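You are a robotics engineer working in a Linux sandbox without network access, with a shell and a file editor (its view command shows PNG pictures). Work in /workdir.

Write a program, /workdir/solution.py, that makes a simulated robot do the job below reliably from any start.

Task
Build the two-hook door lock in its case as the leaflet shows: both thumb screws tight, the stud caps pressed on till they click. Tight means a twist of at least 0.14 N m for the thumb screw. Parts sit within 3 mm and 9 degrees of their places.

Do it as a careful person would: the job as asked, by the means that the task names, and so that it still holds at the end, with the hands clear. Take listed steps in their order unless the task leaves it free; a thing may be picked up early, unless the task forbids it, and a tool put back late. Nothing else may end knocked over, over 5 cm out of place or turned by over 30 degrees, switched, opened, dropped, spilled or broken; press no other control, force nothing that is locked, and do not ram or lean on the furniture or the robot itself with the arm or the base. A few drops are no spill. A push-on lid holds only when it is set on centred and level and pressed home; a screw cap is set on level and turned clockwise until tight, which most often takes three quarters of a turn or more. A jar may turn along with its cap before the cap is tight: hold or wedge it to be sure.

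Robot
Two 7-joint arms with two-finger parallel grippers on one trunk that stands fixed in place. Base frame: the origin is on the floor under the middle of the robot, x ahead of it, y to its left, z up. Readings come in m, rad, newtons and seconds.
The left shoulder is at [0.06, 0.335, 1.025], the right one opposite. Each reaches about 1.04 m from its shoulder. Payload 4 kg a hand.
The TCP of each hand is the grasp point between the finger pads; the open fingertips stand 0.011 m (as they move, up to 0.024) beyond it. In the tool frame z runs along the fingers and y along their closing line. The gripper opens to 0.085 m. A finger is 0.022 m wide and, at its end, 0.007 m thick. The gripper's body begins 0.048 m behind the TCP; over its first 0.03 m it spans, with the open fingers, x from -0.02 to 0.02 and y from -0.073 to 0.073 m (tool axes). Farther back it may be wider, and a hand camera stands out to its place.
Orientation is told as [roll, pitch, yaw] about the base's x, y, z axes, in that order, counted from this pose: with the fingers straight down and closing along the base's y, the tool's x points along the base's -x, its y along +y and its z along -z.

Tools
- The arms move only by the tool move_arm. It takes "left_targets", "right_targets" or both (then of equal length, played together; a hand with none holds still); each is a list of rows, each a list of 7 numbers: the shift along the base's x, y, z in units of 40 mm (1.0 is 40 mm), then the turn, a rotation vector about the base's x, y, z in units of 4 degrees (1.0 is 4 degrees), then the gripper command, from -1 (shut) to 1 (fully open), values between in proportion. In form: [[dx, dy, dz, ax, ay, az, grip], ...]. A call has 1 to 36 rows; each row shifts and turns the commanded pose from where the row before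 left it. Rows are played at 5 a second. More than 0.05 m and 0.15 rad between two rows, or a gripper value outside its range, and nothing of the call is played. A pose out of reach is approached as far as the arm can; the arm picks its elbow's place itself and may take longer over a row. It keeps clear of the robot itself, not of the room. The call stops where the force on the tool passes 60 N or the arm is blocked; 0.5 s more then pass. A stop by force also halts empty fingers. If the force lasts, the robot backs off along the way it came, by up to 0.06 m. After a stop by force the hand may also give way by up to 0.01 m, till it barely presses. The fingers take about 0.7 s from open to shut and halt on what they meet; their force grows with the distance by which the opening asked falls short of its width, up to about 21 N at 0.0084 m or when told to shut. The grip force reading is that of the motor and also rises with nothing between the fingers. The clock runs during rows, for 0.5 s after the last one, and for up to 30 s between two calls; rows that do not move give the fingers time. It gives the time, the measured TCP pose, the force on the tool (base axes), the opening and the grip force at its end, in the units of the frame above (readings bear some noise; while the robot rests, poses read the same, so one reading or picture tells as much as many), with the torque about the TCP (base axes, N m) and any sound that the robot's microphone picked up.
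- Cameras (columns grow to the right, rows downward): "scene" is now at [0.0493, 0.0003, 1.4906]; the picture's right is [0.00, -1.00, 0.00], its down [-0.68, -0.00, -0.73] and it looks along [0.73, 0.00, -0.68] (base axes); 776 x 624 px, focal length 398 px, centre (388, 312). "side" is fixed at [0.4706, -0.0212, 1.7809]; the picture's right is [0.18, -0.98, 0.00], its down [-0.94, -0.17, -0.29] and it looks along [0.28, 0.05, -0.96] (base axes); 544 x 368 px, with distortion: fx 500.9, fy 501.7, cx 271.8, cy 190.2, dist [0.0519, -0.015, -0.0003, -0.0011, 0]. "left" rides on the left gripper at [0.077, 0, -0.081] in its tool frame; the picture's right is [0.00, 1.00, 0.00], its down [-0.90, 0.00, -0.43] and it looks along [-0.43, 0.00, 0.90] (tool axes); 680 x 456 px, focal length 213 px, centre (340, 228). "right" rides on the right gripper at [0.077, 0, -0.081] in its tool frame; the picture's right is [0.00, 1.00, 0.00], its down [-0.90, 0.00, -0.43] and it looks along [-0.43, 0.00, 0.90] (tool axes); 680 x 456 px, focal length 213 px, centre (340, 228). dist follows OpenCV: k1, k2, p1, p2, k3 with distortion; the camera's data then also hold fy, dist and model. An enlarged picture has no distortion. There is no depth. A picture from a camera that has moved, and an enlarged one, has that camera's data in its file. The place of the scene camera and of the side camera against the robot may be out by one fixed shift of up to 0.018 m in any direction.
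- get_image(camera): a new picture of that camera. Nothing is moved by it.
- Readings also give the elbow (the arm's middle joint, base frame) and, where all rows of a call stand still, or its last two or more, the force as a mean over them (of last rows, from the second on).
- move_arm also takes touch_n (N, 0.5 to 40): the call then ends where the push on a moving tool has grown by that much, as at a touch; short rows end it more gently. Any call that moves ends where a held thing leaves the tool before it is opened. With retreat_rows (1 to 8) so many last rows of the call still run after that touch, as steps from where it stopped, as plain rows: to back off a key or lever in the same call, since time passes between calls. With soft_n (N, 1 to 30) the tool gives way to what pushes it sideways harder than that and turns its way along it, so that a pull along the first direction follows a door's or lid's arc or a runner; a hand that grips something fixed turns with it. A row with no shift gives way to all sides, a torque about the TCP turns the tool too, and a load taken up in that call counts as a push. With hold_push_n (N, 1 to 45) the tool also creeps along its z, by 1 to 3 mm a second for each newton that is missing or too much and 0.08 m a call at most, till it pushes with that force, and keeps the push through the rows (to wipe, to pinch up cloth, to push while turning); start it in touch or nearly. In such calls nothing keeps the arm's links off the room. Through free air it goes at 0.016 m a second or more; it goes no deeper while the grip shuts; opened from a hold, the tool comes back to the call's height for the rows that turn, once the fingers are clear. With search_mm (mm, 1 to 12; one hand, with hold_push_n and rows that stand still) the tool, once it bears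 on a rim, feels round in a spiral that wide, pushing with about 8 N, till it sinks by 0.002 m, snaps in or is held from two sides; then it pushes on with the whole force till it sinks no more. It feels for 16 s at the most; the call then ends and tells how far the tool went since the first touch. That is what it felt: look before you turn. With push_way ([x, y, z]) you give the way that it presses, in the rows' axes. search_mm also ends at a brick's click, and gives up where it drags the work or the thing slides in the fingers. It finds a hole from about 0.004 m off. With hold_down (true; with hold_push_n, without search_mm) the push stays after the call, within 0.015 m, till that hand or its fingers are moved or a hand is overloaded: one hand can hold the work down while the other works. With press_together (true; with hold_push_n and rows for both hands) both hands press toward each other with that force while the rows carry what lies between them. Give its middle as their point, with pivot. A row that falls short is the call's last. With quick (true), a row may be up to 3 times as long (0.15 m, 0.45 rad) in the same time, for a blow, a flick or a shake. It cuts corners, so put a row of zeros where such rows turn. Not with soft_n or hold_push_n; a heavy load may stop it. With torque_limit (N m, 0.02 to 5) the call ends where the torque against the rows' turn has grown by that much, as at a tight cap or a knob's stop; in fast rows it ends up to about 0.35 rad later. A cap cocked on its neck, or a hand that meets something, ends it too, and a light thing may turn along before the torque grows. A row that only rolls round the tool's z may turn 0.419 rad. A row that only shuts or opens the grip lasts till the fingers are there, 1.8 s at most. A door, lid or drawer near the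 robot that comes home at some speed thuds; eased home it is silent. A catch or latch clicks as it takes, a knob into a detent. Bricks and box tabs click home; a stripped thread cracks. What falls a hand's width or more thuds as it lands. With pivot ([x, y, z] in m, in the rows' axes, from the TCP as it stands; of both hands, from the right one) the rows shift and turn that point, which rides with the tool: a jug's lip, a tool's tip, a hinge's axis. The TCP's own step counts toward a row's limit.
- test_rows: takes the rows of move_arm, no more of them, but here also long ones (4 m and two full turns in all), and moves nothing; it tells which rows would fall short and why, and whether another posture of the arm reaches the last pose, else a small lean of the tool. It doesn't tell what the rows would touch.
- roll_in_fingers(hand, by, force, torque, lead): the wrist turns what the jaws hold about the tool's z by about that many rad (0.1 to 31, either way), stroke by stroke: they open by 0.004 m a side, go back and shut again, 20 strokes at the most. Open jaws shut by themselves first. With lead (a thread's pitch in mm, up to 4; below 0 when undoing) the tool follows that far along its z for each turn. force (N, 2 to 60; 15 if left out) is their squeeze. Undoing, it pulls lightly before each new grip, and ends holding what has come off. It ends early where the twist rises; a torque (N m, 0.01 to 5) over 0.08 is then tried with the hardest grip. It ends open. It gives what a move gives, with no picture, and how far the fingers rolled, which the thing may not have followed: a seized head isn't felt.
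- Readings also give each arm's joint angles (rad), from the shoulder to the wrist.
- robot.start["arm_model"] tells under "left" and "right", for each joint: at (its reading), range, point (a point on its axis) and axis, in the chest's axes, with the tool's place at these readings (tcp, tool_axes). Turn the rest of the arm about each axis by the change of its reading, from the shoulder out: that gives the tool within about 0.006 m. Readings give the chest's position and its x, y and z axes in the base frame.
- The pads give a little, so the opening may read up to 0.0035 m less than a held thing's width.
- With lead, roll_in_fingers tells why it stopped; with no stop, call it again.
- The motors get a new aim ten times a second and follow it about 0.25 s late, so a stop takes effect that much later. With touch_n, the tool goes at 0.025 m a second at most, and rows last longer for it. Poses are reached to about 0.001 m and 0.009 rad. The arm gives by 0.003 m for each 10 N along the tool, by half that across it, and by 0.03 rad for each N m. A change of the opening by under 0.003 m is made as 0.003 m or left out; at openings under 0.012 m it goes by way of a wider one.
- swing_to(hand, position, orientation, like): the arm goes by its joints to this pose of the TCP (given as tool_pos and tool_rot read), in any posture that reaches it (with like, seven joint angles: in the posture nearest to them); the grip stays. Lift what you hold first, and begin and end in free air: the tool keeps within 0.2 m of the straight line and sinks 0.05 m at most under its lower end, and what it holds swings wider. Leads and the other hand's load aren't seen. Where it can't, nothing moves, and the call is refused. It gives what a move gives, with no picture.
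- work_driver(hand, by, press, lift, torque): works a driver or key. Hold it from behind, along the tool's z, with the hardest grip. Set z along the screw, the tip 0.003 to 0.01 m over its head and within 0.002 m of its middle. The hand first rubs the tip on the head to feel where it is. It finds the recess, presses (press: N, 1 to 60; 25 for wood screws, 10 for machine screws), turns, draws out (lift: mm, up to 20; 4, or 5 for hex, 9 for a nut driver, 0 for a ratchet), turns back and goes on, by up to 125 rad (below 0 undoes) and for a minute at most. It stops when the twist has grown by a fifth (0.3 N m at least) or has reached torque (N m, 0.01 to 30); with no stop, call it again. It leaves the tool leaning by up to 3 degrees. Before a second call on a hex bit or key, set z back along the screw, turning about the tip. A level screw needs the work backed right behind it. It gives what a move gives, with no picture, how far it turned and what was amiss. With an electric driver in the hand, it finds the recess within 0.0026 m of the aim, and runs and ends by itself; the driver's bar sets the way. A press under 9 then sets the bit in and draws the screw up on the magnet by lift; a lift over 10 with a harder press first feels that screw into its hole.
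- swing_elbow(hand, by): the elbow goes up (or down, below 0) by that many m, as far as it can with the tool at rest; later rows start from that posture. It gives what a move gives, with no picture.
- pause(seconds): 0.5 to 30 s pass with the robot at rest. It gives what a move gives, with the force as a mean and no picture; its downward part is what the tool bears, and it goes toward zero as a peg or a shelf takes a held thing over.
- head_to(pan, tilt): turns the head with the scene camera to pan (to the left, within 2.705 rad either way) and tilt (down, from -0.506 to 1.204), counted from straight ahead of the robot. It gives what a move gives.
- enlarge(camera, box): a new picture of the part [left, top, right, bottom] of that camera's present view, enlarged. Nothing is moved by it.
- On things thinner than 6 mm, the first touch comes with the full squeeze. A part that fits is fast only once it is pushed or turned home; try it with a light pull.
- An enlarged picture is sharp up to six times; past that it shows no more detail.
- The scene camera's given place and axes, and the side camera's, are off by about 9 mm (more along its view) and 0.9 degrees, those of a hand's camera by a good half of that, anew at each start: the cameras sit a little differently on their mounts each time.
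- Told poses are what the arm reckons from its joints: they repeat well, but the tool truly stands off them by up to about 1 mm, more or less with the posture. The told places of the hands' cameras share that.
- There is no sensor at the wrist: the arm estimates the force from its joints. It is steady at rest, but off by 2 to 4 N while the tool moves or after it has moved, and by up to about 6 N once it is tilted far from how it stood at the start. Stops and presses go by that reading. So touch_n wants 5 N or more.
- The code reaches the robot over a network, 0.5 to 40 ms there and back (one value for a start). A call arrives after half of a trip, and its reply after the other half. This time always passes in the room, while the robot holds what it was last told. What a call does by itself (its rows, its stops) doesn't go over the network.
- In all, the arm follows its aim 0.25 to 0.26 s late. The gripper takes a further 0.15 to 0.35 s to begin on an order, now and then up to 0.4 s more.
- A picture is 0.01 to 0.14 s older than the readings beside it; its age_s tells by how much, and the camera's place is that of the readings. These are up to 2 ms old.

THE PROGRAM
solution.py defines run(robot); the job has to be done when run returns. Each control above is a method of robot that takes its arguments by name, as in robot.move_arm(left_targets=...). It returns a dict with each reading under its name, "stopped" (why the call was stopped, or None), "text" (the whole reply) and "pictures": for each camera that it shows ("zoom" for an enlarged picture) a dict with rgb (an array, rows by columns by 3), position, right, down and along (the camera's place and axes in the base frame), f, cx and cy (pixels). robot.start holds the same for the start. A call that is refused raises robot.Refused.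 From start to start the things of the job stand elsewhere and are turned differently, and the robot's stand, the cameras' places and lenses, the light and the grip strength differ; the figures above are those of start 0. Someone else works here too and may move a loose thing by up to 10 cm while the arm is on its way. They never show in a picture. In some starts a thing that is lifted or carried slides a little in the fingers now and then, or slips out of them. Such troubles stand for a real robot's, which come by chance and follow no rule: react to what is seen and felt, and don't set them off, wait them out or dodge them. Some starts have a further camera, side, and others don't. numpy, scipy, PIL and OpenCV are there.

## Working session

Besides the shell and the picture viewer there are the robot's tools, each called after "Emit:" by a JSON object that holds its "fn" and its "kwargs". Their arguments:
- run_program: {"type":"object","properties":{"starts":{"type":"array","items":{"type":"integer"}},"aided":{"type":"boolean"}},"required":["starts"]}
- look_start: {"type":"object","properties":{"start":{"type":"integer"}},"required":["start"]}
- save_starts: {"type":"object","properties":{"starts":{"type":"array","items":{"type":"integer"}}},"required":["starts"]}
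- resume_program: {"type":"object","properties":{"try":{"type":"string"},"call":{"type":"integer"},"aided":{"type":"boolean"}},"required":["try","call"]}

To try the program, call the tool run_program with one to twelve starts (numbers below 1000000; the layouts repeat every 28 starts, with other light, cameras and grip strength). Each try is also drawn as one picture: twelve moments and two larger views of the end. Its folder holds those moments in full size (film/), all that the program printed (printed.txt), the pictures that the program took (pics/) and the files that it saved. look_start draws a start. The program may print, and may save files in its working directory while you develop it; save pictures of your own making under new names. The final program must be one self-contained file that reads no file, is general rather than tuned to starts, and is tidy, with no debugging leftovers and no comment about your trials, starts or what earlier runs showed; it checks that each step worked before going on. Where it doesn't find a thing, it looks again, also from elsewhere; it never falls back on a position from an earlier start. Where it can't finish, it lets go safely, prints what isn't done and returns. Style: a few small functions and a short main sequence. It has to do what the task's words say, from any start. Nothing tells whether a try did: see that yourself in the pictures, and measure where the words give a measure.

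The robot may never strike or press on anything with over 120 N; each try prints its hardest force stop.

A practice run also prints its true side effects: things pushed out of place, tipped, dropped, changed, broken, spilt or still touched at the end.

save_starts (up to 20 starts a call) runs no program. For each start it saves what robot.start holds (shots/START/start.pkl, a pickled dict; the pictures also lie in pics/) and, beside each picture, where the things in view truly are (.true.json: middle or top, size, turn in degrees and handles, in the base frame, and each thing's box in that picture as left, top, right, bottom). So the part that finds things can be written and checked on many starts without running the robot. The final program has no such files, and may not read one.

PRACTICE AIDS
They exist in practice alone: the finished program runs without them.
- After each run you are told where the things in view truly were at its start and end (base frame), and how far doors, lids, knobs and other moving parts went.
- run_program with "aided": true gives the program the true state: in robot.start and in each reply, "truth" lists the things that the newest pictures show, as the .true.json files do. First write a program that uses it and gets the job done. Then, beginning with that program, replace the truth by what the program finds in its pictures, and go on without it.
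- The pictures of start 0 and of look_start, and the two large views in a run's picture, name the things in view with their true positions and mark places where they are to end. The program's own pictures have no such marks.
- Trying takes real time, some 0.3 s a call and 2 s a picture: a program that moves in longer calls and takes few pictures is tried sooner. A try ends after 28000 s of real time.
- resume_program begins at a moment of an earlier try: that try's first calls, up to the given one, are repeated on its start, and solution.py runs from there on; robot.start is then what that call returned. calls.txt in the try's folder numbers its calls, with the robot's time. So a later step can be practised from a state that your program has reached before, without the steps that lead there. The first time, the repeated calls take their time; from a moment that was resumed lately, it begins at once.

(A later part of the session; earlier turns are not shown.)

```bash
cd /workdir; cat src/22_kinds.py src/25_gripper.py
```

```text
# ---------------------------------------------------------------- the kinds of parts, and the leaflet's steps

@dataclass(frozen=True)
class Grip:
    """Two opposite faces of a part: their distance, the bearing of the line between them (None for a round part),
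    and their extent along the pads and in height. shifts are the places of the pads' middle along the faces."""
    width: float
    across: float
    span: tuple
    heights: tuple
    centre: tuple = (0, 0)
    shifts: tuple = (0,)
    cost: float = 0.0


@dataclass(frozen=True)
class Kind:
    """How many there are, their colour, the least turn that leaves one the same, and how high over its seat it enters."""
    name: str
    count: int
    tone: str
    period: int
    entry: float = 0.0
    grips: tuple = ()

    @property
    def shape(self):
        return SHAPES[self.name]


ROUND = 30
CRANK_PIN = Grip(5, None, (-1, 1), (9, 15), (0, 17), (0, -7, 7), 7)
KINDS = {kind.name: kind for kind in (
    Kind("case", 1, "grey", 360, 0, (Grip(62, 90, (-19, 19), (0, 3)),)),
    Kind("plunger", 1, "brass", 360, 3, (Grip(12, 0, (-17, 17), (0, 11), (0, 2), (0, -7, 7)),
                                         Grip(42, 90, (-2, 2), (0, 11), shifts=(0, -5, 5), cost=2))),
    Kind("detent", 1, "red", 180, 3, (Grip(16, 0, (-9, 9), (0, 13), shifts=(0, -6, 6)),
                                      Grip(18, 90, (-8, 8), (0, 13), shifts=(0, -6, 6)))),
    Kind("guide", 2, "pale", 180, 18, (Grip(18, 0, (-4, 4), (0, 15), shifts=(0, -9, 9)),
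                                       Grip(8, 90, (-9, 9), (0, 15), shifts=(0, -6, 6)))),
    Kind("hub", 1, "brass", 360, 6, (Grip(23.8, 0, (-2, 2), (0, 9), shifts=(0, -5, 5)),
                                     Grip(34.8, 90, (-1, 1), (0, 9), (0, 5.6), (0, -5, 5), 1), CRANK_PIN)),
    Kind("hook", 2, "grey", 360, 16.5, (Grip(22, 0, (-2, 2), (0, 9), shifts=(0, -5, 5)),
                                        Grip(70, 93, (-2, 2), (0, 9), (2, -12), (0, -5, 5), 4), CRANK_PIN)),
    Kind("bar", 1, "brass", 180, 8, (Grip(13, 90, (-40, 40), (0, 6), shifts=(0, -8, 8)),)),
    Kind("faceplate", 1, "grey", 360, 26, (Grip(4, 90, (-22, 22), (0, 18), (0, -18), (0, -7, 7)),)),
    Kind("cover", 1, "grey", 360, 8, (Grip(58, 90, (-40, 40), (0, 3), shifts=(0, -8, 8)),
                                      *(Grip(6, None, (-1, 1), (3, 25), (62 * s, 16), cost=8) for s in BOTH))),
    Kind("screw", 2, "brass", ROUND, 11, (Grip(19.8, None, (-1, 1), (12, 21)),)),
    Kind("backplate", 1, "pale", 360, 25, (Grip(48, 90, (-40, 40), (0, 9), shifts=(0, -12, 12)),)),
    Kind("spindle", 1, "black", 90, 30, (Grip(8, 0, (-4, 4), (22, 41)), Grip(8, 90, (-4, 4), (22, 41)))),
    Kind("lever", 1, "black", 360, 13, (Grip(19, 90, (-1, 1), (0, 15), shifts=(0, -5, 5)),
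                                        Grip(40.5, 0, (-1, 1), (0, 15), (10.75, 0), (0, -5, 5), 2))),
    Kind("cylinder", 1, "brass", 180, 9, (Grip(17, None, (-1, 1), (2, 21)),)),
    Kind("handle", 1, "pale", 180, 16, (Grip(14, 90, (-29, 29), (30, 41), shifts=(0, -10, 10)),)),
    Kind("cap", 2, "black", ROUND, 8, (Grip(14, None, (-1, 1), (0, 10)),)),
    Kind("rack", 1, "brass", 180), Kind("stand", 1, "brass", 180))}

# The parts in the leaflet's order, each with its seat in the case's frame.
LEAFLET = [("plunger", -29, -20, 3), ("detent", 29, -10.5, 3), ("guide", -32, 23.4, 3), ("guide", 32, 23.4, 3),
           ("hub", 0, -5, 3), ("hook", -58, -5, 3), ("hook", 58, -5, 3), ("bar", 0, 12, 12), ("faceplate", 0, -11, 3),
           ("cover", 0, 2, 21), ("screw", -96, 17, 12.5), ("screw", 96, 17, 12.5), ("backplate", 0, 5, 24),
           ("spindle", 0, -5, 3), ("lever", 0, -5, 33), ("cylinder", -32, -3, 24), ("handle", 0, 18, 33),
           ("cap", -62, 18, 41), ("cap", 62, 18, 41)]
# What a part goes onto or into, where that is not the case.
MATES = {"screw": "cover", "backplate": "cover", "spindle": "hub", "lever": "spindle", "cylinder": "backplate",
         "handle": "cover", "cap": "cover"}


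@dataclass(eq=False)
class Thing:
    """A part where it is in the base frame and, once it is in the lock, its seat."""
    kind: Kind
    pose: np.ndarray
    seat: np.ndarray = None

    @property
    def body(self):
        return self.kind.shape, self.pose

    @property
    def middle(self):
        return apply(self.pose, self.kind.shape.middle)

    @property
    def skin(self):
        return apply(self.pose, self.kind.shape.skin)
# ---------------------------------------------------------------- the gripper, in its tool frame

FULLY_OPEN = 85.2
PAD_WIDTH, PAD_LENGTH, PAD_THICKNESS = 22.0, 37.5, 6.6


def fingertip(opening):
    """How far the fingertips stand beyond the TCP."""
    return np.sqrt(57.49 ** 2 - (opening / 2 - 5.7) ** 2) - 33


def gripper_boxes(narrow, wide=None):
    """(low, high) corners of boxes round the hand while its opening goes from narrow to wide."""
    inner, outer, tip = narrow / 2, (narrow if wide is None else wide) / 2, fingertip(narrow)
    finger = np.array([[(-11, inner, tip - PAD_LENGTH), (11, outer + PAD_THICKNESS, tip)],
                       [(-11, inner, tip - 45), (11, outer + 13, tip - 9)],
                       [(-20, inner, -85), (20, outer + 32, tip - 37)]])
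    body = [[(-22, -73, -85), (22, 73, -48)], [(-45, -60, -330), (45, 60, -68)], [(52, -24, -115), (104, 24, -52)],
            [(-62, -24, -155), (-35, 24, -95)], [(0, -48, -215), (100, 48, -150)]]
    return np.concatenate([finger, np.sort(finger * (1, -1, 1), axis=1), body])


def open_fingers_shape():
    """The open pads and the palm, on which a hand's camera is gauged."""
    corner = [(6.28, 6.28) + 4.72 * heading(a) for a in (0, 22.5, 45, 67.5, 90)]
    pad = mirrored([(11, -26.58)] + corner)
    palm = mirrored([(15.16, -55), (15.16, -49.27), (7.79, -49.27), (0, -51.34)])[:, ::-1]
    layers = [sorted((inner * s, outer * s)) for s in BOTH for inner, outer in ((42.76, 44.33), (44.33, 49.4))]
    return Shape(*(Solid(pad, *layer, along="y") for layer in layers), Solid(palm, 8.47, 11.47, along="x"))


OPEN_FINGERS = open_fingers_shape()
KNUCKLES = np.array([[(-15, 47, -50), (15, 62, -29)], [(-15, -62, -50), (15, -47, -29)], [(-15, 36, -60), (15, 62, -38)],
                     [(-15, -62, -60), (15, -36, -38)], [(-20, -25, -75), (12.5, 25, -54.5)]])
```

```bash
cd /workdir; cat src/30_vision.py src/35_survey.py
```

```text
# ---------------------------------------------------------------- fitting shapes to pictures

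def greenness(rgb, least=0.06, surely=0.13):
    """From 0 to 1: how much a colour is that of the table."""
    red, green, blue = np.moveaxis(rgb, -1, 0)
    return np.clip(((green - np.maximum(red, blue)) / (green + 15) - least) / (surely - least), 0, 1)


def tint_of(rgb):
    """The gains that take a camera's colour cast out of a picture with the table in it."""
    small = cv2.resize(rgb.astype(np.float32), None, fx=0.2, fy=0.2, interpolation=cv2.INTER_AREA).reshape(-1, 3)
    green = greenness(small, 0.0, 1.0)
    table = np.median(small[green >= 0.7 * np.percentile(green, 95)], 0)
    return np.float32((0.81, 1, 0.81) * table[[1, 1, 1]] / table)


def balanced(rgb, tint):
    """A picture with its cast taken out and its exposure evened out on the table's green."""
    rgb = rgb * tint
    table = rgb[::4, ::4, 1][greenness(rgb[::4, ::4]) > 0.5]
    return rgb * np.float32(170 / np.median(table)) if len(table) > 500 else rgb


class View:
    """A picture with its camera's pose, and the boxes of the hand (in the tool's frame) that stand in it."""

    def __init__(self, rgb, f, centre, camera, tool, boxes):
        self.rgb, self.f, self.centre = rgb, f, np.array(centre, float)
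        self.camera, self.eye, self.tool, self.boxes = camera, camera[:3, 3], tool, boxes
        self.size = np.array(rgb.shape[1::-1])
        self.smooth = cv2.GaussianBlur(rgb, (0, 0), 0.8)

    def project(self, points):
        local = (points - self.eye) @ self.camera[:3, :3]
        return self.f * local[..., :2] / np.maximum(local[..., 2:], 1.0) + self.centre

    def cast(self, pixels, height):
        """Where the rays through pixels meet the level plane at a height."""
        pixels = (np.asarray(pixels, float) - self.centre) / self.f
        rays = np.concatenate([pixels, np.ones_like(pixels[..., :1])], -1) @ self.camera[:3, :3].T
        return self.eye + rays * (height - self.eye[2]) / np.minimum(rays[..., 2:], -0.05)

    def pixel_slopes(self, points):
        """How each point's pixel moves with the point: N x 2 x 3."""
        axes = self.camera[:3, :3].T
        local = (points - self.eye) @ axes.T
        return self.f / local[:, 2, None, None] * (axes[:2] - (local[:, :2] / local[:, 2:])[..., None] * axes[2])

    def scale(self, point):
        """Pixels per mm at a point."""
        return self.f / max(1.0, (point - self.eye) @ self.camera[:3, 2])

    def colours(self, pixels):
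        flat = pixels.reshape(len(pixels), -1, 2).astype(np.float32)
        values = cv2.remap(self.smooth, flat, None, cv2.INTER_LINEAR, borderMode=cv2.BORDER_REPLICATE)
        return values.reshape(pixels.shape[:-1] + (3,))

    def shows(self, points, others=()):
        """Which points are in the picture and behind neither the hand nor the other (shape, pose) pairs."""
        pixels = self.project(points)
        shown = np.all((pixels > 3) & (pixels < self.size - 4), 1)
        back = inv(self.tool)
        near = apply(back, points)[:, None]
        enter, leave = box_crossing(self.boxes[:, 0], self.boxes[:, 1], near, unit(apply(back, self.eye) - near))
        shown &= ~np.any(leave > enter, 1)
        for shape, T in others:
            back = inv(T)
            shown[shown] = ~shape.hides(apply(back, points[shown]), apply(back, self.eye))
        return shown

    def silhouette(self, shape, T, margin=0, zoom=1.0):
        """The shape's mask in a window round it, and that window's top left pixel."""
        pixels = zoom * self.project(apply(T, shape.corners))
        corner = np.floor(pixels.min(0)).astype(int) - margin
        mask = np.zeros(np.minimum(np.ceil(pixels.max(0)).astype(int) + margin + 1 - corner, 3000)[::-1], np.uint8)
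        for solid in shape.solids:
            if not solid.hole:
                solid.draw(mask, lambda points: zoom * self.project(apply(T, points)) - corner)
        return mask, corner


@dataclass
class Contour:
    """Points on the edges of a body that a view shows, their outward normals there, and which lie on its outline."""
    view: View
    points: np.ndarray
    normals: np.ndarray
    outline: np.ndarray

    @property
    def weights(self):
        return np.where(self.outline, 1.0, 0.5)

    def pose_slopes(self, T):
        """How far each point moves along its normal, in pixels, with a nudge of T."""
        slopes = np.einsum("ni,nij->nj", self.normals, self.view.pixel_slopes(self.points))
        return np.c_[slopes, np.radians(np.cross(self.points - T[:3, 3], slopes))]

    def edges(self, reach):
        """The picture's edges along each normal: their offsets in pixels, and strengths from 0 to 1."""
        along = np.arange(-reach - 4, reach + 5)
        across = self.normals[:, None, ::-1] * (1, -1) * np.array([-1.5, 0, 1.5])[:, None]
        line = self.view.project(self.points)[:, None] + along[:, None] * self.normals[:, None]
        profile = self.view.colours(line[:, :, None] + across[:, None]).mean(2)
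        slope = norm(profile[:, 4:-2] - profile[:, 2:-4], axis=2) / 2
        left, mid, right = slope[:, :-2], slope[:, 1:-1], slope[:, 2:]
        peak = (mid > left) & (mid >= right)
        where = along[4:-4] + peak * (left - right) / np.minimum(2 * (left - 2 * mid + right), -1e-6)
        strength = peak * mid ** 2 / (mid ** 2 + 4.0 ** 2) * (mid / (ndimage.maximum_filter1d(mid, 7, axis=1) + 1e-6)) ** 2
        green = greenness(profile)
        before, after = green[:, 1:-7], green[:, 7:-1]
        return where, strength * np.where(self.outline[:, None], 1 - 0.7 * before, 1 - 0.7 * np.minimum(before, after))


def contour(shape, T, view, others=(), spacing=3.0, most=400):
    """What a view shows of a shape's outline and sharp edges."""
    start, end, one, other = shape.edges.transpose(1, 0, 2)
    sight = apply(inv(T), view.eye) - start
    facing = (np.sum(one * sight, 1) > 0).astype(int) + (np.sum(other * sight, 1) > 0)
    seen = np.flatnonzero((facing == 1) | (facing == 2) & shape.sharp)
    a, b = apply(T, start[seen]), apply(T, end[seen])
    run = view.project(b) - view.project(a)
    length = np.minimum(norm(run, axis=1), 3000) / facing[seen] + 1e-9
    ends = np.cumsum(length)
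    marks = np.arange(0, ends[-1], max(spacing, ends[-1] / (3 * most)))
    k = np.searchsorted(ends, marks)
    points = b[k] - ((ends[k] - marks) / length[k])[:, None] * (b - a)[k]
    keep = np.flatnonzero(view.shows(points, [(shape, T)] + list(others)))
    keep = keep[np.linspace(0, len(keep) - 1, min(most, len(keep))).astype(int)]
    points, k = points[keep], k[keep]
    normals = unit(run[k])[:, ::-1] * (1, -1)
    outward = np.einsum("nij,nj->ni", view.pixel_slopes(points), (one + other)[seen[k]] @ T[:3, :3].T)
    normals *= np.where(np.sum(normals * outward, 1) < 0, -1, 1)[:, None]
    return Contour(view, points, normals, facing[seen[k]] == 1)


@dataclass
class Fit:
    """A pose, and the share of the shape's edges that the pictures bear out there."""
    pose: np.ndarray
    support: float


DRAWS = np.random.default_rng(0).normal(size=(2500, 6)) * np.linspace(0, 1.6, 2500)[:, None] ** 0.5


def best_draw(contours, T, spread, z, extent):
    """Of many poses within an extent of z, the one whose edges meet most of the pictures', and how closely they lie."""
    draws, score, gaps = extent * DRAWS, 0, []
    for c in contours:
        moves = c.pose_slopes(T) @ spread @ draws.T
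        reach = int(np.clip(np.percentile(np.abs(moves[:, -200:]), 98), 4, 90))
        gaps.append(max(1.0, reach / 12))
        strength = c.edges(reach)[1]
        bell = -(np.arange(-round(2 * gaps[-1]), round(2 * gaps[-1]) + 1) / gaps[-1]) ** 2 / 6
        ridge = np.pad(ndimage.grey_dilation(strength, structure=bell[None]).clip(0), ((0, 0), (1, 1)))
        cells = np.clip(np.round(moves).astype(int) + reach + 1, 0, 2 * reach + 2)
        score = score + c.weights @ np.take_along_axis(ridge, cells, 1)
    score = score / sum(c.weights.sum() for c in contours) - 0.004 * np.sum((z + draws) ** 2, 1)
    return z + draws[np.argmax(score)], max(gaps)


def pulled(contours, T, spread, z, blur):
    """One least-squares step of z towards the edges within about blur pixels, and the share of edges so found."""
    A, b, found = np.eye(6), -z, 0
    for c in contours:
        where, strength = c.edges(int(3 * blur) + 1)
        near = strength * np.exp(-where ** 2 / (2 * blur ** 2))
        total = near.sum(1)
        slopes = c.pose_slopes(T) @ spread
        weighted = slopes.T * c.weights * total / (total + 0.15) / (3 * blur) ** 2
        A, b = A + weighted @ slopes, b + weighted @ (np.sum(near * where, 1) / (total + 1e-9))
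        found += c.weights @ near.max(1)
    return z + np.linalg.solve(A, b), found / sum(c.weights.sum() for c in contours)


def fit(shape, guess, spread, views, others=()):
    """The pose, some likely nudges (the columns of spread) from the guess, that lays a shape on the views' edges."""
    z, support, blur = np.zeros(6), 0.0, 1.0
    finest = max(1.0, 0.15 * views[0].scale(apply(guess, shape.middle)))
    for extent in (1.0, 0.35, 0, 0, 0, 0, 0):
        T = nudge(guess, spread @ z)
        contours = [c for c in (contour(shape, T, view, others) for view in views) if len(c.points) > 11]
        if not contours:
            return Fit(guess, 0.0)
        if extent:
            z, blur = best_draw(contours, T, spread, z, extent)
            blur *= 2
        else:
            z, support = pulled(contours, T, spread, z, max(blur, finest))
            blur *= 0.6
    return Fit(nudge(guess, spread @ z), support)
# ---------------------------------------------------------------- finding the things on the table

TABLE = 740.0
RACKED = ("bar", "cover")


def tones(rgb):
    """For each tone of part, how well each pixel's colour suits it."""
    red, green, blue = np.moveaxis(rgb, -1, 0)
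    warm, ruddy = (red - blue) / (red + blue + 30) > 0.19, (red - green) / (red + green + 30) > 0.21
    glare, dark = rgb.min(-1) > 150, rgb.max(-1) < 110
    suits = {"brass": warm & ~ruddy | glare, "red": ruddy, "black": dark & ~warm, "grey": ~warm, "pale": ~warm & ~dark}
    return {tone: np.where(fits, 1, 0.4).astype(np.float32) for tone, fits in suits.items()}


def grown(mask, by):
    return cv2.dilate(mask.astype(np.uint8), cv2.getStructuringElement(cv2.MORPH_ELLIPSE, (2 * by + 1,) * 2)) > 0


def window(image, corner, size):
    """A part of an image, with zeros where it reaches beyond."""
    shift = np.float32([[1, 0, -corner[0]], [0, 1, -corner[1]]])
    return cv2.warpAffine(image, shift, (int(size[0]), int(size[1])), flags=cv2.INTER_NEAREST)


def stencil(mask, rim):
    """Weights that give the contrast between a mask and the rim round it."""
    ring = grown(mask, rim) & (mask == 0)
    return (0.5 * mask / max(1, mask.sum()) - 0.5 * ring / max(1, ring.sum())).astype(np.float32)


class Scan:
    """A view of the table, split into its green, the stuff on it that is yet to be named, and the rest."""

    def __init__(self, view):
        self.view, self.tones = view, tones(view.smooth)
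        self.scale = view.scale(view.cast(view.centre, TABLE))
        self.green = greenness(view.smooth) > 0.5
        hand = np.zeros(self.green.shape, np.uint8)
        for box in view.boxes:
            corners = view.project(apply(view.tool, list(itertools.product(*box.T))))
            cv2.fillConvexPoly(hand, cv2.convexHull(corners.astype(np.int32)), 1)
        wide = 2 * int(55 * self.scale) + 1
        rest = np.pad(~self.green, wide, constant_values=True).astype(np.uint8)
        beyond = cv2.morphologyEx(rest, cv2.MORPH_OPEN, np.ones((wide, wide), np.uint8))[wide:-wide, wide:-wide]
        self.stuff = ~self.green & ~grown(hand | beyond, 3)

    def account_for(self, thing):
        mask, corner = self.view.silhouette(*thing.body, margin=8)
        self.stuff &= window(grown(mask, int(2 * self.scale)).astype(np.uint8), -corner, self.view.size) == 0

    def blobs(self):
        """The patches of stuff as (area in square mm, box, centre), largest first."""
        solid = cv2.morphologyEx(self.stuff.astype(np.uint8), cv2.MORPH_OPEN, np.ones((3, 3), np.uint8))
        _, _, stats, centres = cv2.connectedComponentsWithStats(grown(solid, 2).astype(np.uint8))
        blobs = [(s[4] / self.view.scale(self.view.cast(c, TABLE)) ** 2, s[:4], c) for s, c in zip(stats[1:], centres[1:])]
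        return sorted((b for b in blobs if b[0] > 110), key=lambda b: -b[0])

    def evidence(self, kind, corner, size):
        """In a window: 1 for stuff of the kind's colour, down to -1 for the table."""
        stuff, green = (window(mask.astype(np.uint8), corner, size) for mask in (self.stuff, self.green))
        return stuff * (2 * window(self.tones[kind.tone], corner, size) - 1) - green

    def contrast(self, kind, T):
        mask, corner = self.view.silhouette(kind.shape, T, margin=8)
        evidence, weights = self.evidence(kind, corner, mask.shape[::-1]), stencil(mask, int(2 * self.scale) + 1)
        return np.sum(evidence * weights) / (0.3 + 0.7 * np.abs(weights)[evidence != 0].sum())

    def match(self, kind, rest, box, centre):
        """The contrast and pose at which a kind, resting in one way, best covers a blob."""
        shape, view = kind.shape, self.view
        middle = apply(rest, shape.middle)
        spot = view.cast(centre, TABLE + middle[2])
        radius = shape.radius * view.scale(spot)
        zoom = min(1.0, (14 + shape.radius / 6) / radius)
        pad = int(max(radius, 2 * radius - box[2:].max())) + 12
        corner = box[:2] - pad
        evidence = self.evidence(kind, corner, box[2:] + 2 * pad)
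        evidence = cv2.resize(evidence, None, fx=zoom, fy=zoom, interpolation=cv2.INTER_AREA)
        best = (-1, None)
        for yaw in np.arange(0, kind.period, 30 if kind.period == ROUND else 5 if shape.radius > 60 else 12):
            T = pose(spot, yaw) @ pose(-middle) @ rest
            mask, at = view.silhouette(shape, T, margin=3, zoom=zoom)
            if np.all(np.less_equal(mask.shape, evidence.shape)):
                _, score, _, found = cv2.minMaxLoc(cv2.matchTemplate(evidence, stencil(mask, 2), cv2.TM_CCORR))
                if score > best[0]:
                    moved = view.cast(centre + corner + (found - at + 0.5) / zoom - 0.5, spot[2])
                    best = (score, pose(moved - spot) @ T)
        return best


def likeness(kind, guess, scans, others):
    """How well the scans that show it bear out a kind near a guessed pose, and the pose that the best of them gives."""
    shape, results = kind.shape, []
    racked, middle = kind.name in RACKED, apply(guess, shape.middle)
    spread = freedom(guess, (2.5, 2.5, 3 * racked), (3 * racked, 3 * racked, 2.5 if shape.radius > 60 else 7), pose(middle))
    for scan in scans:
        shown = scan.view.shows(apply(guess, shape.skin[::len(shape.skin) // 40 + 1])).mean()
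        if shown > 0.5:
            found = fit(shape, guess, spread, [scan.view], others)
            results.append((shown ** 4, (found.support + scan.contrast(kind, found.pose)) / 2, found.pose))
    if not results:
        return Fit(guess, 0.0)
    weights, scores, poses = zip(*results)
    return Fit(poses[np.argmax(np.multiply(weights, scores))], np.average(scores, weights=weights))


def variants(kind, T, view):
    """The poses that look much like T in a view: turned end for end, and lower down for what may be off its rack."""
    middle = apply(T, kind.shape.middle)
    places = [view.cast(view.project(middle), middle[2] - drop) for drop in ((0, 8) if kind.name in RACKED else (0,))]
    return [pose(place, yaw) @ pose(-middle) @ T for place in places for yaw in ((0, 180) if kind.period == 360 else (0,))]


def name_blob(blob, scan, scans, kinds, others, crowd):
    """Fits of the kinds that a blob may be, or be a part of where it is up to crowd times their size."""
    area, box, centre = blob
    matches = []
    for kind in kinds:
        rest = pose((0, 0, 9 if kind.name in RACKED else 0))
        spot = scan.view.cast(centre, TABLE)
        size = grown(scan.view.silhouette(kind.shape, pose(spot) @ rest, 2)[0], 2).sum() / scan.view.scale(spot) ** 2
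        low, high = (0.45 / crowd, 12) if kind.shape.radius > 60 else (0.45, 1.7 * crowd)
        if low < area / size < high:
            matches.append((*scan.match(kind, rest, box, centre), kind))
    least = max([0.3] + [score - 0.2 for score, _, _ in matches])
    return {kind: max((likeness(kind, guess, scans, others) for guess in variants(kind, T, scan.view)),
                      key=lambda found: found.support)
            for score, T, kind in matches if score > least}


def spindle_in(stand, scans):
    fits = [likeness(KINDS["spindle"], stand.pose @ pose((x, 0, 4)), scans, [stand.body]) for x in STAND_HOLES]
    return max(fits, key=lambda found: found.support)


def find_things(scans, wanted, known):
    """The things that the scans show besides the known ones; wanted lists the kind of each that there should be."""
    sightings, bodies = [], []

    def note(fits):
        kind = max(fits, key=lambda kind: fits[kind].support)
        thing = Thing(kind, fits[kind].pose)
        sightings.append(fits)
        bodies.append(thing.body)
        for scan in scans:
            scan.account_for(thing)
        return thing

    for scan, thing in itertools.product(scans, known):
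        scan.account_for(thing)
    for least, crowd in ((0.66, 1), (0.58, 1), (0.5, 4), (0.4, 4)):
        sure = [max(fits, key=lambda kind: fits[kind].support) for fits in sightings]
        kinds = [kind for kind in dict.fromkeys(wanted) if sure.count(kind) < wanted.count(kind)]
        for scan in scans:
            for blob in scan.blobs():
                x, y, width, height = blob[1]
                if scan.stuff[y:y + height, x:x + width].sum() < 0.4 * blob[0] * scan.scale ** 2:
                    continue
                fits = name_blob(blob, scan, scans, kinds, [b for b in bodies if b[1][2, 3] > TABLE + 3], crowd)
                if fits and max(found.support for found in fits.values()) > least:
                    thing = note(fits)
                    if thing.kind.name == "stand" and KINDS["spindle"] in wanted:
                        note({KINDS["spindle"]: spindle_in(thing, scans)})
    scores = np.array([[fits[kind].support if kind in fits else 0 for kind in wanted] for fits in sightings])
    pairs = zip(*linear_sum_assignment(scores.reshape(-1, len(wanted)), maximize=True))
    return [Thing(wanted[k], sightings[i][wanted[k]].pose) for i, k in pairs if scores[i, k] > 0.35]


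class Table:
    """A map of the table's top, and the leaflet that stands at its back."""
    CELL, CORNER, SIZE = 4.0, np.array([380.0, -760.0]), (170, 380)

    def __init__(self, scans, things):
        cells = np.stack(np.indices(self.SIZE), -1).reshape(-1, 2) * self.CELL + self.CORNER
        points = np.c_[cells, np.full(len(cells), TABLE)]
        top = self.covered([thing.skin for thing in things])
        for scan in scans:
            pixels = scan.view.project(points).reshape(*self.SIZE, 2).astype(np.float32)
            top |= cv2.remap(scan.green.astype(np.uint8), pixels, None, cv2.INTER_NEAREST) > 0
        patches = ndimage.label(ndimage.binary_opening(ndimage.binary_closing(top, iterations=2), iterations=3))[0]
        self.top = ndimage.binary_fill_holes(patches == np.bincount(patches[patches > 0]).argmax())
        columns = np.flatnonzero(self.top.any(0))[6:-6:2]
        edge = np.c_[self.SIZE[0] - self.top[::-1, columns].argmax(0), columns] * self.CELL + self.CORNER
        self.leaflet = np.concatenate([np.c_[edge + (0.2 * z, 0), np.full(len(edge), TABLE + z)] for z in range(0, 300, 12)])

    def cells(self, points):
        index = np.clip(np.round((points[..., :2] - self.CORNER) / self.CELL).astype(int), 0, np.array(self.SIZE) - 1)
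        return index[..., 0], index[..., 1]

    def covered(self, clouds):
        grid = np.zeros(self.SIZE, bool)
        for points in clouds:
            grid[self.cells(points)] = True
        return grid

    def room(self, clouds, points):
        """How far each of the points is from the table's edge and from the clouds of points."""
        return self.CELL * ndimage.distance_transform_edt(self.top & ~self.covered(clouds))[self.cells(points)]
```

```bash
cd /workdir; cat src/40_hand.py src/50_plan.py
```

```text
# ---------------------------------------------------------------- the hands

DOWN = np.diag([-1.0, 1.0, -1.0])
STILL = np.zeros(6)
PICTURE = np.array([680, 456])
ROW_UNITS = np.array([40, 40, 40, 4, 4, 4])
UPPER_ARM, FOREARM, WRIST, REACH = 421.0, 314.4, 309.5, 727.0
HOVER = 55.0


class Trouble(Exception):
    """A step that did not work out."""


def tool_pose(x, y, z, yaw, pitch=0.0, roll=0.0):
    """The tool at a place, tipped from straight down about its own level axes and then yawed."""
    return pose((x, y, z), rot=turn((0, 0, yaw)) @ turn((roll, pitch, 0)) @ DOWN)


def raised(T, by):
    return pose((0, 0, by)) @ T


class Hand:
    """One arm with its gripper and camera."""

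    def __init__(self, robot, side, sign):
        self.robot, self.side, self.sign = robot, side, sign
        self.shoulder = 1000 * np.array(robot.start["chest position"]) + (60, 335 * sign, 0)
        self.home = tool_pose(500, 450 * sign, 1000, 180)
        self.asked, self.level, self.load = FULLY_OPEN, 0.0, None
        self.swing(self.home[:3, 3], self.wrist_turn(self.home))

    def call(self, control, **arguments):
        reply = getattr(self.robot, control)(**arguments)
        rot = Rotation.from_euler("xyz", reply[self.side + "_tool_rot"]).as_matrix() @ DOWN
        self.tool = raised(pose(1000 * np.array(reply[self.side + "_tool_pos"]), rot=rot), self.level)
        self.opening, self.force = 1000 * reply[self.side + "_opening"], np.array(reply[self.side + "_force"])
        self.told = reply["text"]
        return reply

    def relevel(self, by):
        """Corrects the heights that the arm tells."""
        self.level, self.tool = self.level + by, raised(self.tool, by)

    def stance(self, T):
        """The arguments of tool_pose for T, with the yaw in the span that this wrist can turn through."""
        lean = unit(T[:2, 2]) * np.degrees(np.arccos(np.clip(-T[2, 2], -1, 1)))
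        tipping = np.array([lean[1], -lean[0], 0])
        yaw, outward = bearing(-(turn(-tipping) @ T[:3, 0])), bearing(T[:3, 3] - self.shoulder)
        roll, pitch, _ = turn((0, 0, -yaw)) @ tipping
        return np.r_[T[:3, 3], outward + self.sign * (self.sign * (yaw - outward) % 360), pitch, roll]

    def wrist_turn(self, T):
        return self.stance(T)[3] - bearing(T[:3, 3] - self.shoulder)

    def swing(self, place, wrist_turn):
        """Goes by its joints to a place, upright and with the elbow on top, where rows would drag the elbow out."""
        outward = bearing(place - self.shoulder)
        joints = np.radians([-self.sign * outward, 45, 0, 70, 0, 65, 180 - self.sign * wrist_turn])
        reply = self.call("swing_to", hand=self.side, position=((place - (0, 0, self.level)) / 1000).tolist(),
                          orientation=[0, 0, float(np.radians(outward + wrist_turn))], like=joints.tolist())
        if reply["stopped"]:
            raise Trouble(f"the {self.side} arm was stopped")

    def strain(self, tools):
        """A cost for working at each of many poses, which is infinite where the arm can't."""
        place, along = tools[..., :3, 3] - self.shoulder, tools[..., :3, 2]
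        wrist = place - WRIST * along
        span = np.hypot(wrist[..., 0], wrist[..., 1])
        stretch = np.maximum(norm(wrist, axis=-1), np.hypot(span, wrist[..., 2] + HOVER))
        elbow = np.arccos(np.clip((FOREARM ** 2 + stretch ** 2 - UPPER_ARM ** 2) / (2 * FOREARM * stretch), -1, 1))
        slope = np.arctan2(wrist[..., 2] + HOVER, span) - elbow
        bend = np.cos(slope) * np.sum(wrist[..., :2] * along[..., :2], -1) / span + np.sin(slope) * along[..., 2]
        twist = np.degrees(np.arccos(np.sum(unit(place[..., :2]) * unit(tools[..., 1::-1, 1]) * (1, -1), -1).clip(-1, 1)))
        across = -self.sign * tools[..., 1, 3]
        cost = (np.maximum(stretch - 705, 0) / 12 + np.maximum(35 - twist, 0) / 8 + np.maximum(across - 100, 0) / 60)
        return np.where((stretch < REACH) & (bend > -0.36) & (twist > 20) & (across < 240), cost, np.inf)

    def within_reach(self, T):
        wrist = apply(T, (0, 0, -WRIST)) - self.shoulder
        beyond = norm(wrist[:2]) - np.sqrt((REACH + 2) ** 2 - wrist[2] ** 2)
        return pose((*(-max(beyond, 0) * unit(wrist[:2])), 0)) @ T

    def steps(self, *goals, stride=38.0):
        """Short nudges that take the tool by way of the goals."""
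        steps, here, start = [], self.tool, self.stance(self.tool)
        for end in map(self.stance, goals):
            count = int(np.ceil(max(norm((end - start)[:3]) / stride, norm((end - start)[3:]) / 7.5) - 0.01))
            for stance in np.linspace(start, end, count + 1)[1:]:
                there = self.within_reach(tool_pose(*stance))
                pieces = int(norm(offset(there, here)[:3]) / 48) + 1
                steps += [offset(there, here) / pieces] * pieces
                here, start = there, end
        return steps

    def play(self, steps, **options):
        """Plays nudges of the tool as rows, and tells whether they were stopped."""
        rows = [[*map(float, step / ROW_UNITS), 2 * self.asked / FULLY_OPEN - 1] for step in steps]
        return any(self.call("move_arm", **{self.side + "_targets": rows[k:k + 36]}, **options)["stopped"]
                   for k in range(0, len(rows), 36))

    def move(self, *goals, stride=38.0):
        """Goes through free air by way of the goals and comes to rest."""
        for route in (goals, goals[-1:], goals[-1:]):
            if self.play(self.steps(*route, stride=stride) + [STILL] * 2):
                raise Trouble(f"the {self.side} arm was stopped")
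            if np.all(np.abs(offset(self.tool, self.within_reach(goals[-1]))) < 4):
                return
        raise Trouble(f"the {self.side} hand did not get to where it was sent")

    def feel(self, down, force=6.0, stride=2.0):
        """Goes slowly down by up to some way, and tells whether something was touched."""
        count = int(down / stride) + 1
        return self.play([np.array([0, 0, -down / count, 0, 0, 0])] * count, touch_n=force)

    def trim(self, goal, within):
        """Settles on a goal nearby. The arm ignores very short steps, so it makes those as a step out and one back."""
        least = np.array([2, 2, 2, 1.3, 1.3, 1.3])
        for _ in range(5):
            miss = offset(goal, self.tool)
            wrong = np.abs(miss) > within
            if not wrong.any():
                return
            change = wrong * (miss - 0.4 * np.clip(miss, -0.7, 0.7))
            out = np.where(np.abs(change) < least, -np.sign(change) * least, 0)
            if self.play([out, change - out, STILL, STILL]):
                raise Trouble(f"the {self.side} hand was stopped")

    def open_to(self, opening):
        self.asked = float(np.clip(opening, 0, FULLY_OPEN))
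        self.play([STILL] * 3)

    def picture(self, box=None):
        if box is None:
            return self.robot.get_image(camera=self.side)["pictures"][self.side]
        return self.robot.enlarge(camera=self.side, box=[int(v) for v in box])["pictures"]["zoom"]

    def gauge_camera(self):
        """Finds how the camera sits on the hand from where it shows the open fingers."""
        self.move(tool_pose(650, 300 * self.sign, 920, 270 * self.sign))
        whole = self.picture()
        self.f, self.tint = whole["f"], tint_of(whole["rgb"])
        close = [self.picture(box) for box in ((140, 240, 310, 354), (370, 240, 540, 354), (255, 342, 425, 456))]
        told = pose(1000 * np.array(whole["position"]), rot=np.array([whole["right"], whole["down"], whole["along"]]).T)
        self.mount, here = inv(self.tool) @ told, np.eye(4)
        for pictures, shift in (([whole], 5.0), ([whole] + close, 1.5), (close, 1.0)):
            views = [View(p["rgb"].astype(np.float32), p["f"], (p["cx"] - 0.5, p["cy"] - 0.5), self.mount, here, KNUCKLES)
                     for p in pictures]
            found = fit(OPEN_FINGERS, here, freedom(here, [shift] * 3, [0.7] * 3), views)
            self.mount = inv(found.pose) @ self.mount
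        return found.support

    def view(self, boxes):
        """A view put together from rows of enlarged pictures."""
        pictures = [[self.picture(box) for box in row] for row in boxes]
        rgb = np.vstack([np.hstack([balanced(p["rgb"], self.tint) for p in row]) for row in pictures])
        first = pictures[0][0]
        return View(rgb, first["f"], (first["cx"] - 0.5, first["cy"] - 0.5), self.tool @ self.mount, self.tool,
                    gripper_boxes(self.opening)[:7])

    def overlook(self):
        return self.view([[(u, v, u + 255, v + 171) for u in (85, 340)] for v in (0, 171)])

    def look(self, points, margin=8.0):
        """An enlarged view of the points, with a margin round them."""
        local = apply(inv(self.tool @ self.mount), points)
        depth = np.maximum(local[:, 2:], 20)
        pixels, rim = self.f * local[:, :2] / depth + PICTURE / 2, self.f * margin / depth
        low, high = np.clip([(pixels - rim).min(0), (pixels + rim).max(0)], 0, PICTURE)
        size = PICTURE * np.clip(((high - low) / PICTURE).max(), 0.2, 1)
        corner = np.clip((low + high - size) / 2, 0, PICTURE - size)
        return self.view([[np.round(np.r_[corner, corner + size])]])
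# ---------------------------------------------------------------- choosing a hand, a grip and a way

TILTS = (0, 10, -10, 20, -20, 30, -30, 40, -40, 50, -50)
APPROACH, RELEASE = 7.0, 4.0


@dataclass
class Hold:
    """A way to grip a part: the tool's pose in the part's frame with the fingers as deep as they need go."""
    grip: Grip
    tool: np.ndarray
    patch: np.ndarray
    cost: float

    def backed(self, by):
        return self.tool @ pose((0, 0, -by))

    def looseness(self, back):
        """A cost for how little of the pads, and how far from the grip's middle, bears on the part."""
        x, _, z = apply(inv(self.backed(back)), self.patch).T
        bite = np.minimum(PAD_WIDTH / 2 - np.abs(x), fingertip(self.grip.width) - z)
        if bite.max() < 1.7:
            return np.inf
        return 10 / min(bite.max(), 7) + norm(self.patch[bite > 0, :2].mean(0) - self.grip.centre) / 6


def overreach(tool, boxes, points, margin):
    """How far the tool must back off along its axis for its boxes, widened by a margin, to be clear of the points."""
    x, y, z = apply(inv(tool), points).T
    near = (np.abs(x) < 110) & (np.abs(y) < 80) & (z < 30)
    x, y, z = x[near], np.abs(y[near]), z[near]
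    inside = [z[(x > low[0] - margin) & (x < high[0] + margin) & (y > low[1] - margin) & (y < high[1] + margin)] - high[2]
              for low, high in boxes if high[1] > 0]
    return -np.concatenate(inside + [[99.0]]).min()


def clearance(hold, T, points, spare, margin):
    """How far a hold on a part at T must back off to be clear of the table and the points."""
    tool, boxes = T @ hold.tool, gripper_boxes(hold.grip.width, hold.grip.width + spare)
    if tool[2, 2] > -0.45:
        return np.inf
    lowest = np.where(tool[2, :3] > 0, boxes[:, 0], boxes[:, 1]) @ tool[2, :3] + tool[2, 3]
    sunk = (TABLE + np.where(np.arange(len(boxes)) < 6, 0, 6) - lowest).max() / -tool[2, 2]
    return max(sunk, overreach(tool, boxes, points, margin)) + min(1.0, 0.1 * np.ptp(hold.grip.heights))


@cache
def holds_of(kind):
    holds = []
    for grip in kind.grips:
        bearings = range(0, 360, ROUND) if grip.across is None else (grip.across, grip.across + 180)
        (u0, u1), (z0, z1) = grip.span, grip.heights
        for across, shift, tilt in itertools.product(bearings, grip.shifts, TILTS):
            frame = pose((*grip.centre, 0), across - 90)
            patch = apply(frame, [(u, 0, z) for u in np.arange(u0, u1 + 0.1) for z in np.arange(z0, z1 + 0.1, 0.5)])
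            pinch = tool_pose(shift, 0, (z0 + min(z1, z0 + 14)) / 2, 0, tilt)
            tool = frame @ pinch @ pose((0, 0, 8 - fingertip(grip.width)))
            hold = Hold(grip, tool, patch, grip.cost + abs(tilt) / 10 + (tilt / 30) ** 2 + abs(shift) / 30)
            own = overreach(tool, gripper_boxes(grip.width + 1.5, grip.width + APPROACH), kind.shape.skin, 0)
            hold.tool = hold.backed(max(0, own + 1))
            holds.append(hold)
    return holds


@dataclass
class Plan:
    """A hand, its tool's pose in the part's frame, the width it grips, and where the part is to go."""
    hand: Hand
    tool: np.ndarray
    grip: Grip
    goal: np.ndarray
    cost: float


def around(points, T, radius=230):
    return points[norm(points[:, :2] - T[:2, 3], axis=1) < radius]


def best_plan(hands, kind, start, goals, extra, points):
    """The cheapest way to take a part from start to one of the goals, each with an extra cost, or None."""
    holds = holds_of(kind)
    tools = np.array([hold.tool for hold in holds])
    bounds = np.array([hand.strain(start @ tools) + hand.strain(np.array(goals)[:, None] @ tools) for hand in hands])
    bounds += np.array([hold.cost for hold in holds]) + np.array(extra)[:, None]
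    near_start, near_goal = around(points, start), cache(lambda g: around(points, goals[g]))
    at_start = cache(lambda h: clearance(holds[h], start, near_start, APPROACH, 1.5))
    at_goal = cache(lambda g, h: clearance(holds[h], goals[g], near_goal(g), RELEASE, 0.8))
    start_cost = cache(lambda h: holds[h].looseness(max(0, min(at_start(h), 99))))
    best = None
    for k, g, h in zip(*np.unravel_index(np.argsort(bounds, None)[:6000], bounds.shape)):
        limit = best.cost if best else np.inf
        if not bounds[k, g, h] + 1.4 < limit:
            break
        if bounds[k, g, h] + start_cost(h) < limit:
            back = max(0, min(max(at_start(h), at_goal(g, h)), 99))
            cost = bounds[k, g, h] + holds[h].looseness(back)
            if cost < limit:
                best = Plan(hands[k], holds[h].backed(back), holds[h].grip, goals[g], cost)
    return best


def onward_costs(hands, kind, spots, goal, points):
    """What it would cost to take a part from each of many clear spots to its goal."""
    holds, near = holds_of(kind), around(points, goal)
    costs = np.full(len(spots), np.inf)
    for hold in holds:
        back = max(0, min(max(clearance(hold, goal, near, RELEASE, 0.8), clearance(hold, spots[0], near[:0], APPROACH, 0)), 99))
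        cost, tool = hold.cost + hold.looseness(back), hold.backed(back)
        if cost < np.inf:
            for hand in hands:
                costs = np.minimum(costs, cost + hand.strain(goal @ tool) + hand.strain(spots @ tool))
    return costs


def clear_spots(table, kind, clouds):
    """Places on the table where a part may be set down among the clouds of points, and a cost for each."""
    spots = np.array([pose((x, y, TABLE), yaw) for yaw in range(0, 360, 30)
                      for x in range(510, 790, 20) for y in range(-440, 441, 20)])
    sample = kind.shape.skin[::len(kind.shape.skin) // 150 + 1]
    room = table.room(clouds, sample @ spots[:, :3, :3].transpose(0, 2, 1) + spots[:, None, :3, 3]).min(1)
    return spots[room > 14], np.maximum(40 - room[room > 14], 0) / 5


SITE = np.array([(x, y, 0) for x in np.linspace(-126, 126, 43) for y in np.linspace(-32, 36, 12)] +
                [(x, y, 0) for x in np.linspace(-66, 80, 25) for y in np.linspace(-53, -32, 5)])


def in_the_way(thing, site):
    """How far a thing is from where the lock will take up room with the case at a site."""
    return cdist(thing.skin[::len(thing.skin) // 60 + 1, :2], apply(site, SITE)[:, :2]).min()


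def site_costs(hands, table, case, things):
    """Sites for the case, its present one first, with a cost for the reach and the clearing that each would take."""
    sites = np.array([case.pose] + [pose((x, y, TABLE), side * 90 + yaw) for side in BOTH for yaw in range(-30, 31, 10)
                                    for x in range(550, 720, 10) for y in range(-150, 151, 10)])
    points = SITE @ sites[:, :3, :3].transpose(0, 2, 1) + sites[:, None, :3, 3]
    room = table.room([thing.skin for thing in things if not thing.kind.grips], points).min(1)
    sites, points, room = (values[room > 8] for values in (sites, points, room))
    costs = np.maximum(25 - room, 0) / 6 + np.array([5.0 * (not np.allclose(site, case.pose)) for site in sites])
    for thing in things:
        if thing.kind.grips and thing is not case:
            gap = Table.CELL * ndimage.distance_transform_edt(~table.covered([thing.skin]))[table.cells(points)].min(1)
            costs += np.where(gap < 12, 20 if thing.kind.name == "screw" else 12, np.maximum(35 - gap, 0) / 8)
    for name, *seat in LEAFLET:
        seats = sites[:, :3, :3] @ seat + sites[:, :3, 3]
        spans = np.array([norm(seats[:, :2] - hand.shoulder[:2], axis=1) for hand in hands])
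        costs += np.maximum(spans.min(0) - 690, 0) / (1 if name == "screw" else 6)
        for thing in (thing for thing in things if thing.kind.name == name):
            far = [max(norm(thing.middle[:2] - hand.shoulder[:2]) - 710, 0) / 25 for hand in hands]
            direct = (np.maximum(spans - 680, 0) / 10 + np.array(far)[:, None]).min(0)
            costs += np.minimum(direct, min(far) + 8) / thing.kind.count
    return sites, costs
```

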